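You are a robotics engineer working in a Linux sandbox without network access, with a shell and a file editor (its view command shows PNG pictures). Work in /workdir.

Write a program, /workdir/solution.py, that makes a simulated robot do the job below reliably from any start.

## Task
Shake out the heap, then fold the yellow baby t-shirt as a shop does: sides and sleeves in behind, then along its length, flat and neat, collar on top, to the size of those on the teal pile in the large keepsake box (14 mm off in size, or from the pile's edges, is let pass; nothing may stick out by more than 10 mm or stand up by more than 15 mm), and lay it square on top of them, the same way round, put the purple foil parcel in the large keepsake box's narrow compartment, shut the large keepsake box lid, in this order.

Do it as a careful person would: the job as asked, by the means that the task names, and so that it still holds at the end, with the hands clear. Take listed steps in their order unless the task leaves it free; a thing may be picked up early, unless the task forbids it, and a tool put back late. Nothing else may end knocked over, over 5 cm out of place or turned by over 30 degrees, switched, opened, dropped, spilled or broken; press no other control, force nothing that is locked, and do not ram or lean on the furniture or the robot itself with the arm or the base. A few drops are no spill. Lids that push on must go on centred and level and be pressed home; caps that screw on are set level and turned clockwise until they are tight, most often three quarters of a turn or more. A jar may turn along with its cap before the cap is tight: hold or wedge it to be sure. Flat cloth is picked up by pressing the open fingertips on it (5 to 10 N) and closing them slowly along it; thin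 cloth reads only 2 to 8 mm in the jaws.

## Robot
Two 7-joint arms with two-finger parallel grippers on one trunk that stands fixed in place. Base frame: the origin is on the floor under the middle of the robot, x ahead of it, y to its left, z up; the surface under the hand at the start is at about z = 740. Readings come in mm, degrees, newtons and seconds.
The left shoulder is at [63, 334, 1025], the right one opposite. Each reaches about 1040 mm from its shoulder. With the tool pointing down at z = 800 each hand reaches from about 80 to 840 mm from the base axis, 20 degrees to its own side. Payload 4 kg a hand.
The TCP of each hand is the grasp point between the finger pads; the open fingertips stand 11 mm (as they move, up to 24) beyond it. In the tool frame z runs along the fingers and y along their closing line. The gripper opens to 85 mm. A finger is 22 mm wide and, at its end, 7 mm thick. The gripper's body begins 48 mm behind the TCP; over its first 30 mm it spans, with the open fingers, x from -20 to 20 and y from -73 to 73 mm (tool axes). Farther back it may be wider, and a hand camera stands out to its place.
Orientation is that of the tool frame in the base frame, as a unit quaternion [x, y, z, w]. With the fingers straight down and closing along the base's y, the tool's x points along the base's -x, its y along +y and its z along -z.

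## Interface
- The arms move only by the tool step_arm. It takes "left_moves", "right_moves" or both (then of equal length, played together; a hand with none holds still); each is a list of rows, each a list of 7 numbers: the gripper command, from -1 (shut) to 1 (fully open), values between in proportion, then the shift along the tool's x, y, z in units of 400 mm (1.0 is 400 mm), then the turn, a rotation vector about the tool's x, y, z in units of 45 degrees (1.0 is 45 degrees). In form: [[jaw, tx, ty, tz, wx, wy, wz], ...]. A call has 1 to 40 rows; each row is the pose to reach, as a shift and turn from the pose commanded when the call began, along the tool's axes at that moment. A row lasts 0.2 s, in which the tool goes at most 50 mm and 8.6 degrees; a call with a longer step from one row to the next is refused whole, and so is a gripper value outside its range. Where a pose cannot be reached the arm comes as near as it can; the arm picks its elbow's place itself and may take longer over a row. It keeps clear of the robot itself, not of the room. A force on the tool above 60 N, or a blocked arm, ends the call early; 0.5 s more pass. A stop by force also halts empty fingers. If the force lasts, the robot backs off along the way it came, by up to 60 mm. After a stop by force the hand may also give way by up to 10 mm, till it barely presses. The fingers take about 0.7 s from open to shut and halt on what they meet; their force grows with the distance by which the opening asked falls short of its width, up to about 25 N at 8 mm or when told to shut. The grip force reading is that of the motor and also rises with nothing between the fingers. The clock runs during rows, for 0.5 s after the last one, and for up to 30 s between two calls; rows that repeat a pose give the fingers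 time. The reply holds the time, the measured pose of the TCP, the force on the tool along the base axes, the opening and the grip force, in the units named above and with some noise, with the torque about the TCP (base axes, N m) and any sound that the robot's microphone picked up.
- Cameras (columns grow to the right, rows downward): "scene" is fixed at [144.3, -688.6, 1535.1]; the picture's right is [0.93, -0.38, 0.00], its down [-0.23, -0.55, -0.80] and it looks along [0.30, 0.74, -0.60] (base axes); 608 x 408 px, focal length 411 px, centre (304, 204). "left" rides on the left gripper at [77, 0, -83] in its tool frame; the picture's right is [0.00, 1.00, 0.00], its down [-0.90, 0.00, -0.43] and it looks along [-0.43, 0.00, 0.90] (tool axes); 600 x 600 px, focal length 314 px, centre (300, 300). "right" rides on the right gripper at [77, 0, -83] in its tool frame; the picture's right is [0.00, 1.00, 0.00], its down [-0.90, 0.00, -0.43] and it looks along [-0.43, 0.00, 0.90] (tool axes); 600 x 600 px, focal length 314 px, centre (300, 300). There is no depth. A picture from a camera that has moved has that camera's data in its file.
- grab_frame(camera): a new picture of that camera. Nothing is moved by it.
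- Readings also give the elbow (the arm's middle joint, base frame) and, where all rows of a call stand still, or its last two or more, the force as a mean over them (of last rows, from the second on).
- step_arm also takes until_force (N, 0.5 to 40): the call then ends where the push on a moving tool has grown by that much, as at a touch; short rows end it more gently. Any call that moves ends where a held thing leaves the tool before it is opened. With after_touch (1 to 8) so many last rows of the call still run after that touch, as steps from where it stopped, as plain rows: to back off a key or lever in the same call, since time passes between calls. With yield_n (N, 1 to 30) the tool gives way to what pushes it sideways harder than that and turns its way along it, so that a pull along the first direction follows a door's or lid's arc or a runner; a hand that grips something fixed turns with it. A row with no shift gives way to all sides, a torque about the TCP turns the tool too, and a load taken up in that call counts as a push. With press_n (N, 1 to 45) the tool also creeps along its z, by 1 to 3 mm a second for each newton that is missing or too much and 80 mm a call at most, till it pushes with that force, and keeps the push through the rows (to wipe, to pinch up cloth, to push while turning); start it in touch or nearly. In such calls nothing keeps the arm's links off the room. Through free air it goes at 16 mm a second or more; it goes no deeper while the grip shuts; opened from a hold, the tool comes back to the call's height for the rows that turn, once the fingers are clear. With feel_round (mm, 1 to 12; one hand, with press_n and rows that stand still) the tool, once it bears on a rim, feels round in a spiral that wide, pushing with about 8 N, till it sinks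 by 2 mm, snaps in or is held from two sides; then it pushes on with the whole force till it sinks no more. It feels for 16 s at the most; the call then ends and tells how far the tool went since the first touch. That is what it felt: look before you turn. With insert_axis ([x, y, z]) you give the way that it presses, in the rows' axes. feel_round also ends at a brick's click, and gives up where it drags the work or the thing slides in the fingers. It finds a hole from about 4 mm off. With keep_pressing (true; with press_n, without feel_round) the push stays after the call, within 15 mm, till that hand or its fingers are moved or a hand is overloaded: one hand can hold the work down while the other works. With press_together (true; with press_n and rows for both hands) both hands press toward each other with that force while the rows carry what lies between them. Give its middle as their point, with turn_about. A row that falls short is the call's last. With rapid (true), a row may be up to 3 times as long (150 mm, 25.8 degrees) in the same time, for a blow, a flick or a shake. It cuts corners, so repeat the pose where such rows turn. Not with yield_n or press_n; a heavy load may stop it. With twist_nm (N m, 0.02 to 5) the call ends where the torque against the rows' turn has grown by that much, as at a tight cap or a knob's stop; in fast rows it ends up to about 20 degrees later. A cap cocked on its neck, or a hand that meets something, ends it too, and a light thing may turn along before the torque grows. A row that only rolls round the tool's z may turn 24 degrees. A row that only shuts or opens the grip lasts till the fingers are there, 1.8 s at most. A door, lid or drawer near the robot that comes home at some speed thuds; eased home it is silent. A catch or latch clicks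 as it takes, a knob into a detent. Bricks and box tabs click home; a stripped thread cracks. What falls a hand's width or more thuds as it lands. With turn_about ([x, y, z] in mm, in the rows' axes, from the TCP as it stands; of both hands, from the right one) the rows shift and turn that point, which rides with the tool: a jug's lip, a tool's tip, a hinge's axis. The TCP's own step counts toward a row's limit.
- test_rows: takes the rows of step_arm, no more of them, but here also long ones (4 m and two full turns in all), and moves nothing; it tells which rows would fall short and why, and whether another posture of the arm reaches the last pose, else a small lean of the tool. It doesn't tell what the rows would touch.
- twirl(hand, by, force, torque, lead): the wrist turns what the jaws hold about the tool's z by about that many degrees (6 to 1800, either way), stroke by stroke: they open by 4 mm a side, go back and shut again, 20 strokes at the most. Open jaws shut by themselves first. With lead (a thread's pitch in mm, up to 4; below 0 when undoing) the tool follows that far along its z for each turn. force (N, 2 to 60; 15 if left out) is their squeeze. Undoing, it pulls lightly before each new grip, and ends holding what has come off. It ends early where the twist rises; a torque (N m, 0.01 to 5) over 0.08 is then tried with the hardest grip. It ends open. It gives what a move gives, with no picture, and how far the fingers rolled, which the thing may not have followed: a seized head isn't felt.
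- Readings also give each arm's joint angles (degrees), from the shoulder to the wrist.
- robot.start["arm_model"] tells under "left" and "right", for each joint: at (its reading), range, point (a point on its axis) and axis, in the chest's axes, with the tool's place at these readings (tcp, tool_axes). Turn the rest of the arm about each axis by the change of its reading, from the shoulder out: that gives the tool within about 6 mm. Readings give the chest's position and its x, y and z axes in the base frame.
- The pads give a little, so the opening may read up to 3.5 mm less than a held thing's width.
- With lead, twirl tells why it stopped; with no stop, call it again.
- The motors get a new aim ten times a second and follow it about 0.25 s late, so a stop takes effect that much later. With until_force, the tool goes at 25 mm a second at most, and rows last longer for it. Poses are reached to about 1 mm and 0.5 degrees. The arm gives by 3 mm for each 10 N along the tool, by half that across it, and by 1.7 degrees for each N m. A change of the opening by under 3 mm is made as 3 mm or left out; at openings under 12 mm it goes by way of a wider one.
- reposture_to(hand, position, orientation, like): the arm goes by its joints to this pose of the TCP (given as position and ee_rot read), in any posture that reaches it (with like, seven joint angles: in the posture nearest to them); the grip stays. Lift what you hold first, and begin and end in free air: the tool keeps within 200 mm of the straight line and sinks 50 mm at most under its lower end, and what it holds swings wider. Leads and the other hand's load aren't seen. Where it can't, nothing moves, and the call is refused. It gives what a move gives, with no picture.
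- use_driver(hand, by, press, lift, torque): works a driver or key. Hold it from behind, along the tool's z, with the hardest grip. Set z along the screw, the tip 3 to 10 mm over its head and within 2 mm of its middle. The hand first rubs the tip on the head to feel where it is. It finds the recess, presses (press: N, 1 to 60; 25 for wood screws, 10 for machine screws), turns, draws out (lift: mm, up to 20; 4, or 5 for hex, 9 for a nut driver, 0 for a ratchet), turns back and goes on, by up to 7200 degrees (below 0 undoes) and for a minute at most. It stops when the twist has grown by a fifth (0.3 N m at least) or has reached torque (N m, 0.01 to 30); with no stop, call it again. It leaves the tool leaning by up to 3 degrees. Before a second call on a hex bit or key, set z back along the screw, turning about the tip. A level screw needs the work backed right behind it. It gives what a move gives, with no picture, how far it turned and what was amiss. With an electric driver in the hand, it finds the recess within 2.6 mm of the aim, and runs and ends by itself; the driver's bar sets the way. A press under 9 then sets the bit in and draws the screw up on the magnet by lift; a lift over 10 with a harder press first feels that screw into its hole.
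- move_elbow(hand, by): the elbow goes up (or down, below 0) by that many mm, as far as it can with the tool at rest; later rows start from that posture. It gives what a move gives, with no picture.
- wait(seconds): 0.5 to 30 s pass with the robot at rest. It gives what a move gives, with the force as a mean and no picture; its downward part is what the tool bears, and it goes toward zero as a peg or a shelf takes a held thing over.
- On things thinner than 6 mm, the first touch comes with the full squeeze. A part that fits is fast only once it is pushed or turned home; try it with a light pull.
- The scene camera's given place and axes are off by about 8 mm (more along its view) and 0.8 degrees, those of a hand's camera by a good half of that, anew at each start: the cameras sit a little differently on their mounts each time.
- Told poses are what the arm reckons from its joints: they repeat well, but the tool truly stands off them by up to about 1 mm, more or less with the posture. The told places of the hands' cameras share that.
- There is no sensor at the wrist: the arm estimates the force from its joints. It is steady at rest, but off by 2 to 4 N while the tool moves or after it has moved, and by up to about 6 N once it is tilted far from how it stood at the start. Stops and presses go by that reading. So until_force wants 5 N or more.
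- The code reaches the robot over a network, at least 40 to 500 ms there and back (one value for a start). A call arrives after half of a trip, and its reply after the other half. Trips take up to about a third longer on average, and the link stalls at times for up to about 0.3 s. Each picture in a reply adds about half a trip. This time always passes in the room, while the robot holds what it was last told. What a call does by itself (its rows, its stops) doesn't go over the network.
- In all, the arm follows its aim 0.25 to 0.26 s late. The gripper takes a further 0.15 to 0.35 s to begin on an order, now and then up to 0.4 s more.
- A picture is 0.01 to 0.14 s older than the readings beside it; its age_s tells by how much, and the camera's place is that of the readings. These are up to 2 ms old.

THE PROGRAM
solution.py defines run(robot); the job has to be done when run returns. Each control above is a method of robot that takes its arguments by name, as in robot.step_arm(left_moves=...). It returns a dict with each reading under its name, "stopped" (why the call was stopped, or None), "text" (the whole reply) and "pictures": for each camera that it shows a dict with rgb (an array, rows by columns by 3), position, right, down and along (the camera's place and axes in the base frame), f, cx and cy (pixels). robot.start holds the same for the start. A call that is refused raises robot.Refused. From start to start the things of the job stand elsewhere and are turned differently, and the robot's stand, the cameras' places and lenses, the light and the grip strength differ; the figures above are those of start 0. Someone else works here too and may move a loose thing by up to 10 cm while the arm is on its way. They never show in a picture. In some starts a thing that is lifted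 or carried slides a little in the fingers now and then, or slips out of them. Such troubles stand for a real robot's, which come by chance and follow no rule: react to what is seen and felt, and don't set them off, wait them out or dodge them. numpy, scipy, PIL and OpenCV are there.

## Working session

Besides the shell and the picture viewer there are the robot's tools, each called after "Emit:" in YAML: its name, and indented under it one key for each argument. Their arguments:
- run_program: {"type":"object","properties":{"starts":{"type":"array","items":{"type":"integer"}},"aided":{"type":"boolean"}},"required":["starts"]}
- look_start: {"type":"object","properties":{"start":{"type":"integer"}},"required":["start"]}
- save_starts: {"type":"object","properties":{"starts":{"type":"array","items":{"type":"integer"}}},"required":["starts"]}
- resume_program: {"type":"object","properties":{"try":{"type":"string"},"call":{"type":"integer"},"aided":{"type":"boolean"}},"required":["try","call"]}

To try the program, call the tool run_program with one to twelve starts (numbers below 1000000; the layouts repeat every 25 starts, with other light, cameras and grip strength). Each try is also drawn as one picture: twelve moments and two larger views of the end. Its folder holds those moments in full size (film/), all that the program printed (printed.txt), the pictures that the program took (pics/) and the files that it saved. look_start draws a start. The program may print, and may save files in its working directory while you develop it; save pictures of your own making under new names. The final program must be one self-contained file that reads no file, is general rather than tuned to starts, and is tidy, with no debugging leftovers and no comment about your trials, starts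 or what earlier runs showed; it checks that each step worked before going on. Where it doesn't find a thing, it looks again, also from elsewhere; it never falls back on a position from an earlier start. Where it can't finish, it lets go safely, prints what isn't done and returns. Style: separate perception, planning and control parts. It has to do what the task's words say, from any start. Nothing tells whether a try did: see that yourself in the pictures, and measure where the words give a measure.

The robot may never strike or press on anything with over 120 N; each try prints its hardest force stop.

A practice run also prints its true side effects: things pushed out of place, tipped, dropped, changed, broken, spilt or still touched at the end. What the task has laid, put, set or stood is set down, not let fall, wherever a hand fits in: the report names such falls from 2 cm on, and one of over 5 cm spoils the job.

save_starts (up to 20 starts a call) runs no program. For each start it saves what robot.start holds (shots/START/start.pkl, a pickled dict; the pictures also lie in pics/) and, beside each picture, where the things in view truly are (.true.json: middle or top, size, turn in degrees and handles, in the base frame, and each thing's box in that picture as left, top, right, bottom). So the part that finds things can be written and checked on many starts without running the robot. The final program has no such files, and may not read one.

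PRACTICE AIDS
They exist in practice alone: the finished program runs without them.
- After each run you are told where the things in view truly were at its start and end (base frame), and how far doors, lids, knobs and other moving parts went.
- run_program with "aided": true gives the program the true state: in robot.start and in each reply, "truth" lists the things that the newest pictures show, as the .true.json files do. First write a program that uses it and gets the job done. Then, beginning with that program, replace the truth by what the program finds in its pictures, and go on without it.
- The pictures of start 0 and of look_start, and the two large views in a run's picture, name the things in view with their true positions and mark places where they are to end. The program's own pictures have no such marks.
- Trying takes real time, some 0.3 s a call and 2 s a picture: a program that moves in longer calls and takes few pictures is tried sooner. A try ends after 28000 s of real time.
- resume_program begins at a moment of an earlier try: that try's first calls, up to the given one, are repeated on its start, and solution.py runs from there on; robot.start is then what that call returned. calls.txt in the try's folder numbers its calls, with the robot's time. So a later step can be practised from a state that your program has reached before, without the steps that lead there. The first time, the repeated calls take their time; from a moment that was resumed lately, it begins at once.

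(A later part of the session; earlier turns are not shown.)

```bash
cd /workdir; head -c 29000 src/p4_job*
```

```text
# ======================================================================================
# The job
# ======================================================================================

STATIONS = ((400., 365., 490., 0.), (450., 365., 410., 80.), (450., 250., 410., -80.),
            (430., 600., 450., 40.), (580., 400., 470., 0.), (400., 170., 500., -20.))
FOLDING_ROUNDS = 5
SPREADING_MOVES = 12
STRIP_HALF = 76.            # half the shirt's width once its sides are folded in
HEM_CREASE = 71.            # where the hands aim the sides' folds, which come out wider
SLEEVE_CREASE = 75.
GRIP_HALF = 52.             # half the hands' distance in the last fold
PARCEL_JAWS = (36., 32.3)   # a light squeeze of the parcel as it stands, or as it lies on its side


class Job:
    def __init__(self, robot):
        self.table = NOMINAL_TABLE
        self.planner = Planner(robot.start, Room(self.table))
        self.hands = Hands(robot, self.planner)
        self.bounds = self.box = self.pile = self.parcel = self.shirt = self.lane = None

    # ---- looking -----------------------------------------------------------------------

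    def furnish(self, parcel=True, **box_state):
        self.planner.room = Room(self.table, self.box, self.parcel if parcel else None, **box_state)

    def send(self, hand, goal, opening=None, beside=None, later=()):
        """One hand goes to a pose, and the other out of its way, also for its later poses."""
        parking = self.planner.parking(OTHER[hand], goal if beside is None else beside, [goal, *later])
        self.hands.travel({hand: goal, OTHER[hand]: parking}, opening)

    def nearer_hand(self, point):
        return 'left' if point[1] > 0 else 'right'

    def inspect(self, hand, target, distance, sight=-UP, roll=None):
        self.send(hand, self.planner.viewpoint(hand, target, distance, sight, roll), WIDE_OPEN, target)
        return self.hands.look(hand)

    def overviews(self):
        """Pictures of the whole table, more of them each time they are asked for."""
        views = {hand: [] for hand in HANDS}
        for count, (x, y, height, roll) in enumerate(STATIONS, 1):
            goals = {hand: pose((x, SIDE[hand] * y, self.table + height), SIDE[hand] * roll, 11., 0.) for hand in HANDS}
            self.hands.travel(goals, WIDE_OPEN)
            for hand in HANDS:
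                views[hand].append(self.hands.look(hand))
            if count >= 3:
                yield views

    def search(self, find, name):
        """Look over the whole table till `find` makes something of the pictures."""
        for views in self.overviews():
            found = find(views['left'] + views['right'])
            if found is not None:
                return found
        raise Setback(f'the {name} was not found')

    def on_table(self, point):
        near, far, right, left = self.bounds
        return near - 20. < point[0] < far and right < point[1] < left

    def parcel_in(self, pictures):
        """The parcel on the table or, where it has fallen there, on the pile."""
        places = [(self.table, lambda at: self.on_table(at) and not inside_box(self.box, at))]
        if self.pile:
            places.append((self.pile.origin[2] + SHIRT_THICKNESS, lambda at: length(self.pile.local(at)[:2]) < 95.))
        return next(filter(None, (find_parcel(p, *place) for p in pictures for place in places)), None)

    def shirt_in(self, pictures):
        return locate_shirt(pictures, self.table, self.bounds, self.box)

    def survey(self):
        """Find the table, box, shirt and parcel, and learn how the cameras sit."""
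        x, y, height, roll = STATIONS[0]
        for hand in HANDS:
            self.hands.reposture(hand, pose((x, SIDE[hand] * y, self.table + height), roll, 11.))
        for views in self.overviews():
            pictures = views['left'] + views['right']
            self.bounds, self.box = find_table(pictures, self.table), locate_box(pictures, self.table)
            if self.bounds and self.box:
                self.parcel, self.shirt = self.parcel_in(pictures), self.shirt_in(pictures)
                if self.parcel and self.shirt is not None:
                    break
        else:
            raise Setback('the box, the shirt and the parcel were not all found')
        self.choose_lane()
        for hand, target, roll in (('right', self.shirt, None), ('right', self.shirt, 60.),
                                   ('left', self.parcel.origin, None), ('left', self.lane.at(250., 0.), 0.)):
            views[hand].append(self.inspect(hand, target, 310., roll=roll))
        self.feel_table()
        for hand in HANDS:
            self.hands.mount[hand] = calibrate_mount([p.raw for p in views[hand]], self.table)
        self.parcel = self.parcel_in([Picture(p.raw, self.hands.mount['left']) for p in views['left'][::-1]]) or self.parcel
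        self.measure_box()
        self.choose_lane()

    def choose_lane(self):
        self.furnish()
        self.lane = plan_lane(self.table, self.bounds[0], self.box, self.parcel, self.hands.robot.start)

    def feel_table(self):
        hand, spot = 'left', self.lane.at(200., 0., 25.)
        self.hands.travel({hand: pose(spot + 30. * UP, self.lane.yaw)}, 0.)
        above = self.hands.pose[hand]
        self.hands.follow({hand: [shifted(above, -35. * UP)]})
        height = self.hands.touch_down(hand, 40.)
        self.hands.follow({hand: [above]})
        if height is None:
            raise Setback('the table was not felt')
        self.table = height

    def box_view(self, box, distance=400.):
        return self.inspect('right', box.at(-10., 0., BOX_HEIGHT), distance, roll=box.yaw)

    def measure_box(self, covered=False):
        """Place box and pile exactly, wherever they stand by now; a covered pile is taken to go with the box."""
        aim = self.box
        for distance in (400., 460., 360., 500.):
            picture = self.box_view(aim, distance)
            rough = locate_box([picture], self.table, covered) or self.box
            box = refine_box(picture, [rough, self.box])
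            pile = box and (Frame(box.at(*self.box.local(self.pile.origin)), box.yaw) if covered else find_pile(picture, box))
            aim = box or rough
            if pile:
                self.box, self.pile = box, pile
                self.furnish()
                if length((box.origin - picture.place)[:2]) < 160.:
                    return
        raise Setback('the box and its pile could not be measured')

    def keep_track(self, pictures):
        """Notice, in pictures taken for the shirt, that the parcel or the box has been moved."""
        parcel = self.parcel_in(pictures)
        parcel_moved = parcel and length(parcel.origin - self.parcel.origin) > 25.
        box_moved = any(pile_moved(p, self.pile) for p in pictures)
        if parcel_moved:
            self.parcel = parcel
        if box_moved:
            self.measure_box()
        if parcel_moved or box_moved:
            self.choose_lane()

    def shirt_outline(self):
        """The shirt's outline, wherever it lies on the table."""
        for _ in range(3):
            if length(self.shirt - self.lane.at(230., 0.)) < 170.:
                hand, target, distance, roll = 'left', self.lane.at(230., 0.), 500., self.lane.yaw
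                sights = [tilt * heading(roll) - UP for tilt in (.14, -.2)]
            else:
                hand, target, distance, roll = self.nearer_hand(self.shirt - self.box.origin), self.shirt, 350., None
                sights = [-UP, .35 * heading(60.) - UP]
            pictures = [self.inspect(hand, target, distance, sight, roll) for sight in sights]
            self.keep_track(pictures)
            found = self.shirt_in(pictures)
            if found is None:
                self.shirt = self.search(self.shirt_in, 'shirt')
                continue
            footprint = Footprint(pictures, found, self.bounds, self.box)
            if footprint.cut_off:
                pictures.append(self.inspect(hand, footprint.middle - 40. * heading(0.), 570.))
                footprint = Footprint(pictures, found, self.bounds, self.box)
            self.shirt = footprint.middle
            return footprint
        raise Setback('the shirt was not found')

    def measure_stack(self):
        diagonal = self.pile.axes[0] - self.pile.axes[1]
        return Stack([self.inspect('right', self.pile.at(0., 0., 20.), 310., tilt * diagonal - UP, self.pile.yaw)
                      for tilt in (.2, 0., -.2)], self.pile)

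    # ---- shaking out -------------------------------------------------------------------

    def take_cloth(self, runs, opening, press=3.5):
        """Pinch the cloth at the first poses of the hands' runs."""
        grips = {hand: run[0] for hand, run in runs.items()}
        goals = {hand: shifted(grip, HOVER * UP) for hand, grip in grips.items()}
        for hand, run in runs.items():
            goals.setdefault(OTHER[hand], self.planner.parking(OTHER[hand], run[0], run))
        self.hands.travel(goals, opening)
        for deeper in (0., 1.5):
            if self.hands.pinch(grips, opening, press + deeper):
                return
            self.hands.release(grips, opening, rise=40.)
        raise Setback('the cloth slipped from the pinch')

    def carry_cloth(self, ways, *args, **options):
        holding = [hand for hand in ways if self.hands.opening[hand] == 0]
        self.hands.carry(ways, *args, **options)
        if not all(self.hands.holds_cloth(hand) for hand in holding):
            raise Setback('the shirt slipped from a hand')

    def take_end(self, footprint, end):
        """Pinch an end of the shirt with the right hand."""
        inward = bearing(footprint.middle - end)
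        options = self.planner.grip_options('right', [end + 10. * heading(inward)], [inward - 18., inward + 162.], 90., 40., 12.)
        self.take_cloth(self.planner.decide([{'right': options}], 40.), 40.)

    def hang_up(self):
        """Lift what the right hand has pinched, past the box, to where the left can get at it."""
        grip = self.hands.pose['right']
        hang = np.array([max(self.bounds[0] + 135., 420.), np.clip(self.lane.origin[1] - 50., -60., 150.), self.table + 510.])
        if hang[1] < self.box.at(0., BOX_HALF[1])[1] + 80.:
            hang[0] = min(hang[0], self.box.at(-30., BOX_HALF[1])[0])
        way = [shifted(grip, (-20., 0., 160.))]
        for v, height, roll, lean, toward in ((-BOX_HALF[1] - 130., 470., grip[3], 30., 0.), (0., 540., 60., 55., 40.)):
            point = self.box.at(-40., v, height)
            if grip[1] - 60. < point[1] < hang[1] - 80.:
                way.append(pose(point, roll, lean, toward))
        way.append(pose(hang, 90., 55., 75.))
        self.carry_cloth({'right': way, 'left': [self.planner.parking('left', hang, way)] * len(way)},
                         (15., 15., 15., 15., 12., 12.), 45.)

    def catch_low_end(self, pick):
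        """With the left hand, take a low end of the hanging shirt: the outer (max) or the inner one (min)."""
        grip, drop = self.hands.pose['right'][:3], FULL_DROP
        for depth in (20., 40., 40., 55.):
            pictures = []
            for view in plan_side_views(self.planner, grip, drop):
                self.hands.travel({'left': view}, WIDE_OPEN)
                pictures.append(self.hands.look('left'))
            tips = hanging_tips(pictures, grip)
            if not tips:
                drop = FULL_DROP - 90. * (drop == FULL_DROP)
                continue
            goal = withdrawn(np.r_[pick(tips, key=lambda tip: tip[0] + tip[1]) + 26. * UP, view[3:]], -depth)
            self.hands.opening['left'] = 60.
            self.hands.carry({'left': [withdrawn(goal, 100.), goal]}, (0., 0., 0., 4., 4., 4.), 30.)
            with suppress(Setback):
                self.hands.set_jaws(['left'], 0.)
            if self.hands.holds_cloth('left'):
                return
            self.hands.follow({'left': [withdrawn(self.hands.pose['left'], 120.)]}, 30., 60.)
        raise Setback('the hanging shirt was not caught')

    def shake_and_lay(self, held, lifts, lays, opening=24., wipe=40.):
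        """Raise the shirt between both hands, shake it and draw it over the table's edge onto the lane."""
        half = length(self.hands.pose['left'][:3] - self.hands.pose['right'][:3]) / 2
        self.carry_cloth(self.planner.abreast(self.lane, half, lifts, held), (0., 0., 0., 12., 14., 14.))
        self.hands.shake(HANDS, heading(self.lane.yaw))
        self.carry_cloth(self.planner.abreast(self.lane, half, lays, held), (0., 0., 0., 12., 14., 14.))
        self.shirt = self.lane.at(230., 0.)
        self.hands.release(HANDS, opening, wipe * heading(self.lane.yaw))

    def lay_by_ends(self, pick):
        """Hang the shirt up by what the right hand holds, catch its low end and lay it by both.

        Returns where that end then lies, and whether the shirt hung at its full length.
        """
        self.hang_up()
        self.catch_low_end(pick)
        span = length(self.hands.pose['left'][:3] - self.hands.pose['right'][:3])
        held = {hand: pose(UP, self.lane.yaw - SIDE[hand] * 90., 18.) for hand in HANDS}
        self.shake_and_lay(held, [(145., 410.)], [(-5., 340.), (5., 270.), (120., 190.), (260., 60.), (310., 25.), (322., 12.)], 38., 12.)
        return self.lane.at(345., span / 2 + 30.), span > FULL_DROP - 70.

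    def lay_by_edge(self, corners, lays):
        """Take two places of an edge, one in each hand, and lay the shirt anew with that edge farthest off."""
        corners = sorted(corners, key=lambda p: -self.lane.local(p)[1])
        across = bearing(corners[0] - corners[1])
        options = {hand: self.planner.grip_options(hand, [corner], [across + 180. * (hand == 'left'), across + 180. * (hand == 'right')])
                   for hand, corner in zip(HANDS, corners)}
        runs = self.planner.decide([options], 38.)
        self.take_cloth(runs, 38.)
        held = {hand: turned(run[0], UP, wrap(self.lane.yaw + 90. - across)) for hand, run in runs.items()}
        self.shake_and_lay(held, [(np.mean(self.lane.local(corners)[:, 0]) / 2 + 80., 160.), (145., 390.)], lays)

    def lay_by_hem(self, hem, width):
        self.lay_by_edge(hem.at(9., np.array([1., -1.]) * (width / 2 - 16.)),
                         [(-5., 380.), (0., 315.), (275., 52.), (337., 20.), (352., 7.)])

    def lay_by_shoulders(self, footprint, frame, half):
        along = np.arange(-30., 120.)
        corners = [frame.at(along[footprint.covers(frame.at(along, v)).argmax()] + 12., v) for v in (half, -half)]
        self.lay_by_edge(corners, [(0., 375.), (8., 300.), (130., 215.), (300., 70.), (370., 22.), (385., 8.)])

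    def spread_shirt(self, caught_end=None):
        """Shake the shirt out till it lies flat on its face with the collar toward the robot."""
        leniency, full_length = 1., False
        attempts = cycle(((max, False), (max, False), (min, False), (max, True), (max, False), (min, True)))
        for _ in range(SPREADING_MOVES):
            footprint = self.shirt_outline()
            hem, width = find_hem(footprint) or (None, None)
            try:
                if hem is None:
                    pick, change_ends = next(attempts)
                    by_caught_end = caught_end is not None and (change_ends or not full_length)
                    self.take_end(footprint, footprint.nearest(caught_end) if by_caught_end else heap_cuff(footprint))
                    caught_end, full_length = self.lay_by_ends(pick)
                elif abs(wrap(hem.yaw - self.lane.yaw)) < 90.:
                    self.lay_by_hem(hem, width)
                elif footprint.print_area > 60:
                    self.take_end(footprint, hem.at(*extreme(footprint, hem, .3, -1.)))
                    caught_end, full_length = self.lay_by_ends(max)
                elif (flat := FlatShirt(footprint, hem, width)).flaw < leniency:
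                    return flat
                else:
                    leniency += .15
                    self.lay_by_shoulders(footprint, flat.frame, 85.)
            except Setback:
                self.put_down_cloth()
                caught_end = None
        raise Setback('the shirt could not be spread flat')

    # ---- folding -----------------------------------------------------------------------

    def turn_over(self, frame, u, v, crease, drop, wipe):
        """One hand pinches an edge at (u, v) and turns it over to the other side of a lengthwise crease."""
        points = frame.at(u, [v, 2 * np.sign(v) * crease - v])
        hand, run = self.planner.either_hand(points, [frame.yaw, frame.yaw + 180.], 32., play=45., stiffness=14.)
        self.take_cloth({hand: run}, 32.)
        self.carry_cloth({hand: flip_arc(*run, drop, 35.)}, (0., 0., 0., 0., 18., 18.), 25.)
        self.hands.release([hand], 20., wipe * unit(points[1] - points[0]) + 8. * UP)

    def fold_side(self, frame, side, footprint):
        """Fold in one side, first at the hem and then by the sleeve; returns the outline that is left."""
        for _ in range(5):
            corner, sleeve = extreme(footprint, frame, 1., side), extreme(footprint, frame, 0., side, (30., 200.))
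            if side * corner[1] > 100.:
                self.turn_over(frame, corner[0] - 17., corner[1] - side * 4., HEM_CREASE, 11., 22.)
            elif side * sleeve[1] > 112.:
                self.turn_over(frame, sleeve[0] + 12., sleeve[1] - side * 8., SLEEVE_CREASE, 13., 25.)
            else:
                return footprint
            footprint = self.shirt_outline()
        raise Setback('a side of the shirt would not stay folded')

    def stroke_in(self, strip, side, u, edge):
        """Rake a bulging edge inward with the open fingertips."""
        drag = np.clip(12. + 2. * (edge - STRIP_HALF), 20., 50.)
        points = strip.at(u, side * (edge + np.array([4., -12., -12. - drag])), [36., 8., 6.])
        hand, run = self.planner.either_hand(points, [strip.yaw + 90., strip.yaw - 90.], 36., play=20., lean_most=30.)
        self.send(hand, shifted(run[0], 25. * UP), 36., later=run)
        self.hands.follow({hand: [*run, shifted(run[-1], 50. * UP)]}, 12.)

    def pat(self, frame, spots, depth, opening, favourite):
        """Press the cloth down with the open fingertips, to that height over the frame."""
        hand, run = self.planner.either_hand([frame.at(*spot, depth) for spot in spots], [frame.yaw], opening,
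                                             favourite, lean_most=30., stiffness=60.)
        self.send(hand, shifted(run[0], 60. * UP), opening, later=run)
        self.hands.follow({hand: [shifted(at, above * UP) for at in run for above in (45., 11., 0., 0., 45.)]}, 25.)

    def neaten_strip(self, frame, footprint):
        """Bring the folded sides to an even width and pat them flat; returns the strip's frame and outline."""
        stations = np.arange(70., 311., 10.)
        for _ in range(3):
            frame = strip_frame(footprint, frame)
            edges = {side: reach_across(footprint, frame, side, stations) for side in (1, -1)}
            bulging = [side for side, edge in edges.items() if edge.max() > STRIP_HALF + 4.]
            if not bulging:
                break
            for side in bulging:
                widest = edges[side].max()
                self.stroke_in(frame, side, np.median(stations[edges[side] > widest - 2.]), widest)
            footprint = self.shirt_outline()
        self.pat(frame, [(70., 30.), (70., -30.), (105., 0.), (135., 25.), (135., -25.), (235., -35.), (235., 35.)], 3., 44., 'left')
        footprint = self.shirt_outline()
        return strip_frame(footprint, frame), footprint

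    def gather_shoulders(self, strip, goals):
        """With the hem in the hands, take up the shoulders from under it, and lift a little.

        A hand has missed its shoulder if it holds no more than before and cloth still lies under it.
        """
        missing, hem_only = HANDS, {hand: self.hands.width(hand) for hand in HANDS}
        for press in (3., 4.5, 6.):
            self.hands.gather({hand: goals[hand] for hand in missing}, -strip.axes[0], SHOULDER_BITE - 10., press)
            self.carry_cloth({hand: [shifted(goal, strip.axes.T @ by) for by in ((15., 0., 45.), (62., 0., 95.))]
                              for hand, goal in goals.items()}, (0., 0., 0., 8., 12., 12.), 32.)
            pictures = [self.hands.look(hand) for hand in HANDS]
            places = {hand: strip.local(goal[:3]) for hand, goal in goals.items()}
            missing = [hand for hand, (u, v, _) in places.items()
                       if nearest_cloth(pictures, strip, v) < u + 17. and self.hands.width(hand) < hem_only[hand] + 1.8]
            if not missing:
                return
            self.carry_cloth({hand: [shifted(goal, 25. * UP)] for hand, goal in goals.items()}, (0., 0., 0., 8., 12., 12.), 32.)
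        raise Setback('the shoulders were not caught')

    def fold_onto_pile(self, strip, footprint):
        """Bring the hem to the shoulders, lift both and draw the shirt onto the pile, so that its front comes up."""
        end = reach_along(footprint, strip, 0.)
        half = np.clip(min(reach_across(footprint, strip, side, end - 20.) for side in (1, -1)) - 14., 44., GRIP_HALF)
        hem_u = {hand: reach_along(footprint, strip, side * half) - 7. for hand, side in SIDE.items()}
        self.furnish(hollow=True)
        runs, cost = plan_last_fold(self.planner, strip, self.pile, hem_u, half)
        if cost > Planner.HOPELESS:
            raise Setback('the hem lies out of reach')
        self.take_cloth(runs, 34.)
        self.carry_cloth({hand: flip_arc(run[0], run[2], 28., 0.) for hand, run in runs.items()}, (0., 0., 0., 8., 12., 12.), 32.)
        self.gather_shoulders(strip, {hand: run[2] for hand, run in runs.items()})
        self.carry_cloth({hand: run[3:8] for hand, run in runs.items()}, (0., 0., 0., 8., 12., 12.), 32.)
        if any(pile_moved(self.hands.look(hand), self.pile) for hand in HANDS):
            raise Setback('the box has been moved')
        self.carry_cloth({hand: run[8:] for hand, run in runs.items()}, (0., 0., 0., 8., 12., 12.), 32.)
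        self.hands.unpinch(heading(self.pile.yaw))
        self.furnish()

    def neaten_stack(self):
        """Pat down what stands up on the pile; returns how the shirt lies in the end."""
        stack = self.measure_stack()
        for _ in range(2):
            spots = stack.bumps(SHIRT_THICKNESS + 10., ((-56., -48.), (66., 48.)))
            if stack.flaws()['standing up'] < .85 or not spots or stack.flaws()['shape'] > 2.:
                break
            self.furnish(hollow=True)
            self.pat(self.pile, spots, 6., 36., 'right')
            self.furnish()
            stack = self.measure_stack()
        return stack

    def stack_shirt(self):
        """Fold the shirt onto the pile, anew if need be; returns what is still amiss."""
        caught_end = None
        for rounds_left in reversed(range(FOLDING_ROUNDS)):
            try:
                flat = self.spread_shirt(caught_end)
                footprint = flat.footprint
                for side in (-1, 1):
                    footprint = self.fold_side(flat.frame, side, footprint)
                strip, footprint = self.neaten_strip(flat.frame, footprint)
                self.measure_box()
                self.fold_onto_pile(strip, footprint)
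                flaws = [name for name, share in self.neaten_stack().flaws().items() if share > 1.]
                if not flaws or not rounds_left:
                    return flaws
            except Setback:
                self.put_down_cloth()
            caught_end = self.take_shirt_back()
        raise Setback('the shirt could not be folded')

    # ---- parcel and lid ----------------------------------------------------------------

    def slot(self):
        return Frame(self.box.at(0., SLOT_OFFSET + 1.5, SLOT_FLOOR), self.box.yaw)

    def measure_parcel(self):
        """Look at the parcel closely, wherever it lies by now."""
        self.furnish(parcel=False)
        for distance in (300., 480., 300.):
            hand = self.nearer_hand(self.parcel.origin + (0., 100., 0.))
            seen = self.parcel_in([self.inspect(hand, self.parcel.origin, distance)])
            if seen:
                return seen
            if distance > 400.:
                self.parcel = self.search(self.parcel_in, 'parcel')
        raise Setback('the parcel was not found')

    def take_parcel(self, hand, pick):
        self.send(hand, shifted(pick, HOVER * UP), 70.)
        seen = self.parcel_in([self.hands.look(hand)])
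        if not seen or length(seen.origin - self.parcel.origin) > 6. or abs(wrap(seen.yaw - self.parcel.yaw, 180.)) > 6.:
            self.parcel = seen or self.parcel
            raise Setback('the parcel has been moved')
        if self.hands.follow({hand: [pick]}, 5., until_force=8.):
            raise Setback('a finger came down on something')
        for opening in PARCEL_JAWS:
            self.hands.set_jaws([hand], opening)
            if self.hands.holds_parcel(hand):
                break
        self.hands.follow({hand: [shifted(pick, 70. * UP)]}, 20.)
        if not self.hands.holds_parcel(hand):
            raise Setback('the parcel was missed')

    def set_down_parcel(self, hand, place, in_box):
        """Lower the held parcel till it stands, and let go; not where something is in the way."""
        over = self.table + BOX_HEIGHT + 60. - self.hands.pose[hand][2]
        if in_box and over > 0:
            self.hands.follow({hand: [shifted(self.hands.pose[hand], over * UP)]}, 30.)
        self.send(hand, shifted(place, 80. * UP))
        if not self.hands.holds_parcel(hand):
            raise Setback('the parcel slipped from the hand')
        if in_box and pile_moved(self.hands.look(hand), self.pile, covered=True):
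            return False
        self.hands.follow({hand: [shifted(place, 62. * UP)]}, 20.)
        height = self.hands.touch_down(hand, 72.)
        if height is not None and height > place[2] + 6.:
            height = self.hands.touch_down(hand, height - place[2] + 10.)
        landed = not in_box or height is not None and height - place[2] < 16.
        if landed:
            self.hands.set_jaws([hand], PARCEL_SIZE[1] + 6.)
        self.hands.follow({hand: [shifted(place, 80. * UP)]}, 15.)
        return landed

    def move_parcel(self):
        """Bring the parcel to its compartment, or to a place from which that is easier; returns whether it is in."""
        self.parcel = self.measure_parcel()
        self.furnish(parcel=False, hollow=inside_box(self.box, self.parcel.origin))
        relay = Frame(self.lane.at(190., -60.), self.lane.yaw)
        plans = [(*plan_transfer(self.planner, hand, self.parcel, target), hand, target is not relay)
                 for hand in HANDS for target in (self.slot(), relay)]
        (pick, place), _, hand, direct = min(plans, key=lambda plan: plan[1] + 5. * (not plan[3]))
        self.take_parcel(hand, pick)
        if direct and self.set_down_parcel(hand, place, True):
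            self.parcel = self.slot()
            return parcel_in_slot(self.inspect('right', self.parcel.at(0., 0., PARCEL_SIZE[2]), 300., roll=self.box.yaw), self.parcel)
        self.set_down_parcel(hand, np.r_[relay.at(0., 0., PARCEL_SIZE[2] - PARCEL_BITE), place[3:]] if direct else place, False)
        self.parcel = relay
        if direct:
            self.measure_box(covered=True)
        return False

    def stow_parcel(self):
        for _ in range(8):
            try:
                if self.move_parcel():
                    return
            except Setback:
                self.let_go(70.)
        raise Setback('the parcel could not be put in')

    def shut_lid(self):
        for _ in range(3):
            with suppress(Setback):
                self.measure_box(covered=True)
            try:
                self.planner.room = Room(self.table)
                hand, way = plan_lid(self.planner, self.box)
                self.furnish()
                self.send(hand, way[0], 60., self.box.origin, way[1:])
                self.hands.follow({hand: way[1:2]}, 20.)
                self.hands.set_jaws([hand], LID_JAWS)
                self.hands.follow({hand: way[2:-2]}, 22.)
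                self.hands.follow({hand: way[-2:]}, 10.)
            except Setback:
                self.let_go(60.)
            if lid_is_shut(self.box_view(self.box), self.box):
                return
        raise Setback('the lid could not be shut')

    # ---- setbacks ----------------------------------------------------------------------

    def let_go(self, opening):
        """Open the jaws, and draw back the hands that are low."""
        self.hands.wait(.5)
        with suppress(Setback):
            self.hands.follow({hand: [here, here, withdrawn(here, 60. * (here[2] < self.ta
```

```bash
cd /workdir; tail -c +28800 src/p4_job.py; cat dev/v.py; cat dev/mk.sh; cat dev/mkr.sh; cat dev/mkres.py; cat dev/vr.py; cat dev/vlib.py
```

```text
the jaws, and draw back the hands that are low."""
        self.hands.wait(.5)
        with suppress(Setback):
            self.hands.follow({hand: [here, here, withdrawn(here, 60. * (here[2] < self.table + 160.))]
                               for hand, here in self.hands.pose.items()}, 30., opening)

    def put_down_cloth(self):
        """Lay what the hands still hold on the lane, and let go."""
        self.hands.wait(.5)
        aloft = [hand for hand in HANDS if self.hands.opening[hand] == 0 and self.hands.holds_cloth(hand)
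                 and self.hands.pose[hand][2] > self.table + 45.]
        with suppress(Setback):
            if aloft:
                hand, other, here = aloft[0], OTHER[aloft[0]], self.hands.pose[aloft[0]]
                way = [self.planner.arms[hand].unwound(pose(self.lane.at(u, 0., height), self.lane.yaw - SIDE[hand] * 45., 20., 0.))
                       for u, height in ((140., 440.), (60., 310.), (290., 60.), (360., 15.))]
                lifted = np.r_[here[:2], max(here[2], way[0][2]), (here[3:] + way[0][3:]) / 2]
                self.hands.set_jaws([other], 40.)
                self.hands.travel({other: self.planner.parking(other, self.lane.origin, [here, lifted, *way])})
                self.hands.carry({hand: [lifted, way[0]]}, (20., 20., 10., 20., 20., 20.))
                self.hands.shake([hand], heading(self.lane.yaw))
                self.hands.carry({hand: way[1:]}, (10., 10., 0., 20., 14., 14.))
                self.shirt = self.lane.at(230., 0.)
        self.let_go(40.)
        self.furnish()

    def pinch_in_box(self):
        """With the right hand, pinch the shirt where it lies in the box, near its collar if that can be reached."""
        points = self.pile.at(*self.measure_stack().surface.T)
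        self.furnish(hollow=True)
        points = points[inside_box(self.box, points, -30.) & (self.planner.room.distance(points * [1, 1, 0] + self.pile.origin * UP) > 36.)]
        if not len(points):
            raise Setback('the shirt cannot be reached in the box')
        spot = points[length((points - self.pile.at(50., 45.))[:, :2]).argmin()]
        options = self.planner.grip_options('right', [spot + 20. * UP], [self.pile.yaw], lean_most=30., stiffness=60.)
        above, = self.planner.decide([{'right': options}], 40.)['right']
        self.send('right', shifted(above, HOVER * UP), 40.)
        self.hands.follow({'right': [above]})
        height = self.hands.touch_down('right', above[2] - self.pile.origin[2] + 2., 7.)
        if not self.hands.pinch({'right': np.r_[above[:2], (height or self.pile.origin[2]) + 2., above[3:]]}, 40., 2.):
            raise Setback('the cloth slipped from the pinch')
        self.carry_cloth({'right': [shifted(above, self.pile.axes.T @ (-40., 0., 90.))]})
        self.furnish()

    def take_shirt_back(self):
        """Lift the shirt out of the box, if it lies there, and lay it on the lane; returns where an end of it lies."""
        try:
            self.pinch_in_box()
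            return self.lay_by_ends(max)[0]
        except Setback:
            self.put_down_cloth()


def run(robot):
    job = Job(robot)
    steps = [('looking over the table', job.survey), ('folding the shirt onto the pile', job.stack_shirt),
             ('putting the parcel in', job.stow_parcel), ('shutting the lid', job.shut_lid)]
    for done, (name, step) in enumerate(steps):
        try:
            flaws = step()
        except Setback as setback:
            job.let_go(60.)
            print(f"Stopped, as {setback}. Not done: {'; '.join(name for name, _ in steps[done:])}.")
            return
        if flaws:
            print(f"Not done well enough: {name} ({', '.join(flaws)}).")
FOLDING_ROUNDS = 1
SPREADING_MOVES = 7
_set = {4100:0,4101:1,4102:2,4103:0,4105:1,4106:2,4107:0,4108:1,4109:2,4110:0,4113:1,4114:2}.get(START, 0)
HEM_CREASE, SLEEVE_CREASE, GRIP_HALF, STRIP_HALF = [(71., 75., 52., 76.), (66., 70., 47., 74.), (71., 75., 46., 76.)][_set]
def variant(job): return ['survey', 'stack_shirt', 'stow_parcel', 'shut_lid']
#!/bin/bash
cd /workdir/dev && cat tail.py logs.py $1 > /tmp/tail_all.py && python3 build.py /tmp/tail_all.py && python3 -m py_compile /workdir/solution.py && echo built
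cd /workdir/dev; cat res_state.py vlib.py vr.py > /tmp/vr.py; ./mk.sh /tmp/vr.py
"""state literals for resuming: mkres.py try:call ... -> res_state.py"""
import sys,pickle,numpy as np
out={}
for a in sys.argv[1:]:
    t,c=a.split(':'); n=int(t.split('start')[1]); rec=[r for r in pickle.load(open(f'/workdir/runs/{t}/rec.pkl','rb')) if r['n']<=int(c)]
    st=pickle.load(open(f'/workdir/shots/{n%25}/start.pkl','rb'))
    out[n]=dict(state=rec[-1]['state'],mount={h:[r for r in rec if r['cam']==h][-1]['mount'] for h in('left','right')},model=st['arm_model'],chest=(st['chest position'],st['chest axes']))
    box=[r for r in pickle.load(open(f'/workdir/runs/{t}/rec.pkl','rb'))]
    out[n]['mount']={h:[r for r in box if r['cam']==h][-1]['mount'] for h in('left','right')}
open('/workdir/dev/res_state.py','w').write('RES = pickle.loads(%r)\n'%pickle.dumps(out)+'''
_run = run
def run(robot):
    R = RES[START]; s = dict(robot.start); print(sorted(s)[:40]) if 'arm_model' not in s and 0 else 0
    s.setdefault('arm_model', R['model']); s.setdefault('chest position', R['chest'][0]); s.setdefault('chest axes', R['chest'][1])
    P = Proxy(robot); P.start = s; job = P.job = Job(P)
    for k, v in R['state'].items(): setattr(job, k, Frame(*v) if k in ('box', 'pile', 'parcel', 'lane') and v is not None else v)
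    job.hands.mount = R['mount']; job.furnish()
    try: resumed(job)
    except Exception as e: log('FAILED', traceback.format_exc()); print('FAILED', repr(e)[:100])
''')
def resumed(job):
    H, P = begin(job)
    unpinch(job, [(14, 0, 0), (24, 0, 0), (34, 0, 0), (44, 0, 0), (54, 0, 0), (54, 0, 0), (54, 5, 2), (54, 10, 4), (48, 16, 5), (42, 22, 5), (36, 28, 5), (30, 34, 5), (30, 38, 5), (30, 41, 5)]); snap(job, 'push', HANDS)
    unpinch(job, [(30, 41, 14), (30, 41, 30), (30, 35, 60), (30, 25, 90)]); snap(job, 'up', HANDS)
    job.furnish(); stack(job, 'end')
def look1(job, label):
    job.inspect('right', job.pile.at(0., 0., 20.), 310., -UP, job.pile.yaw); tell(job, label)
def stack(job, label):
    try: job.measure_stack()
    except Setback: pass
    tell(job, label)
def unpinch(job, steps):
    """steps: (opening, advance of near finger, rise)"""
    H = job.hands; fwd = heading(job.pile.yaw); tracks = {}
    for h in HANDS:
        here = H.base[h]; c = tool_axes(here)[:, 1]; c = c * np.sign(c @ fwd); z = tool_axes(here)[:, 2]
        tracks[h] = [(shifted(here, c * w / 2 + a * fwd + r * UP + z * (TIP - finger_reach(w))), w) for w, a, r in steps]
    H.play(tracks)
def begin(job):
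    H = job.hands; H.opening = dict.fromkeys(HANDS, 0.); job.furnish(hollow=True); P = job.pile
    runs, cost = plan_last_fold(job.planner, Frame(np.array([414.9, 167.4, 739.8]), 3.3), P, dict(left=341.3, right=331.3), 52.)
    for h in HANDS: H.pose[h] = runs[h][7]
    job.carry_cloth({h: run[8:] for h, run in runs.items()}, (0., 0., 0., 8., 12., 12.), 32.); H.base = dict(H.pose)
    return H, P
```

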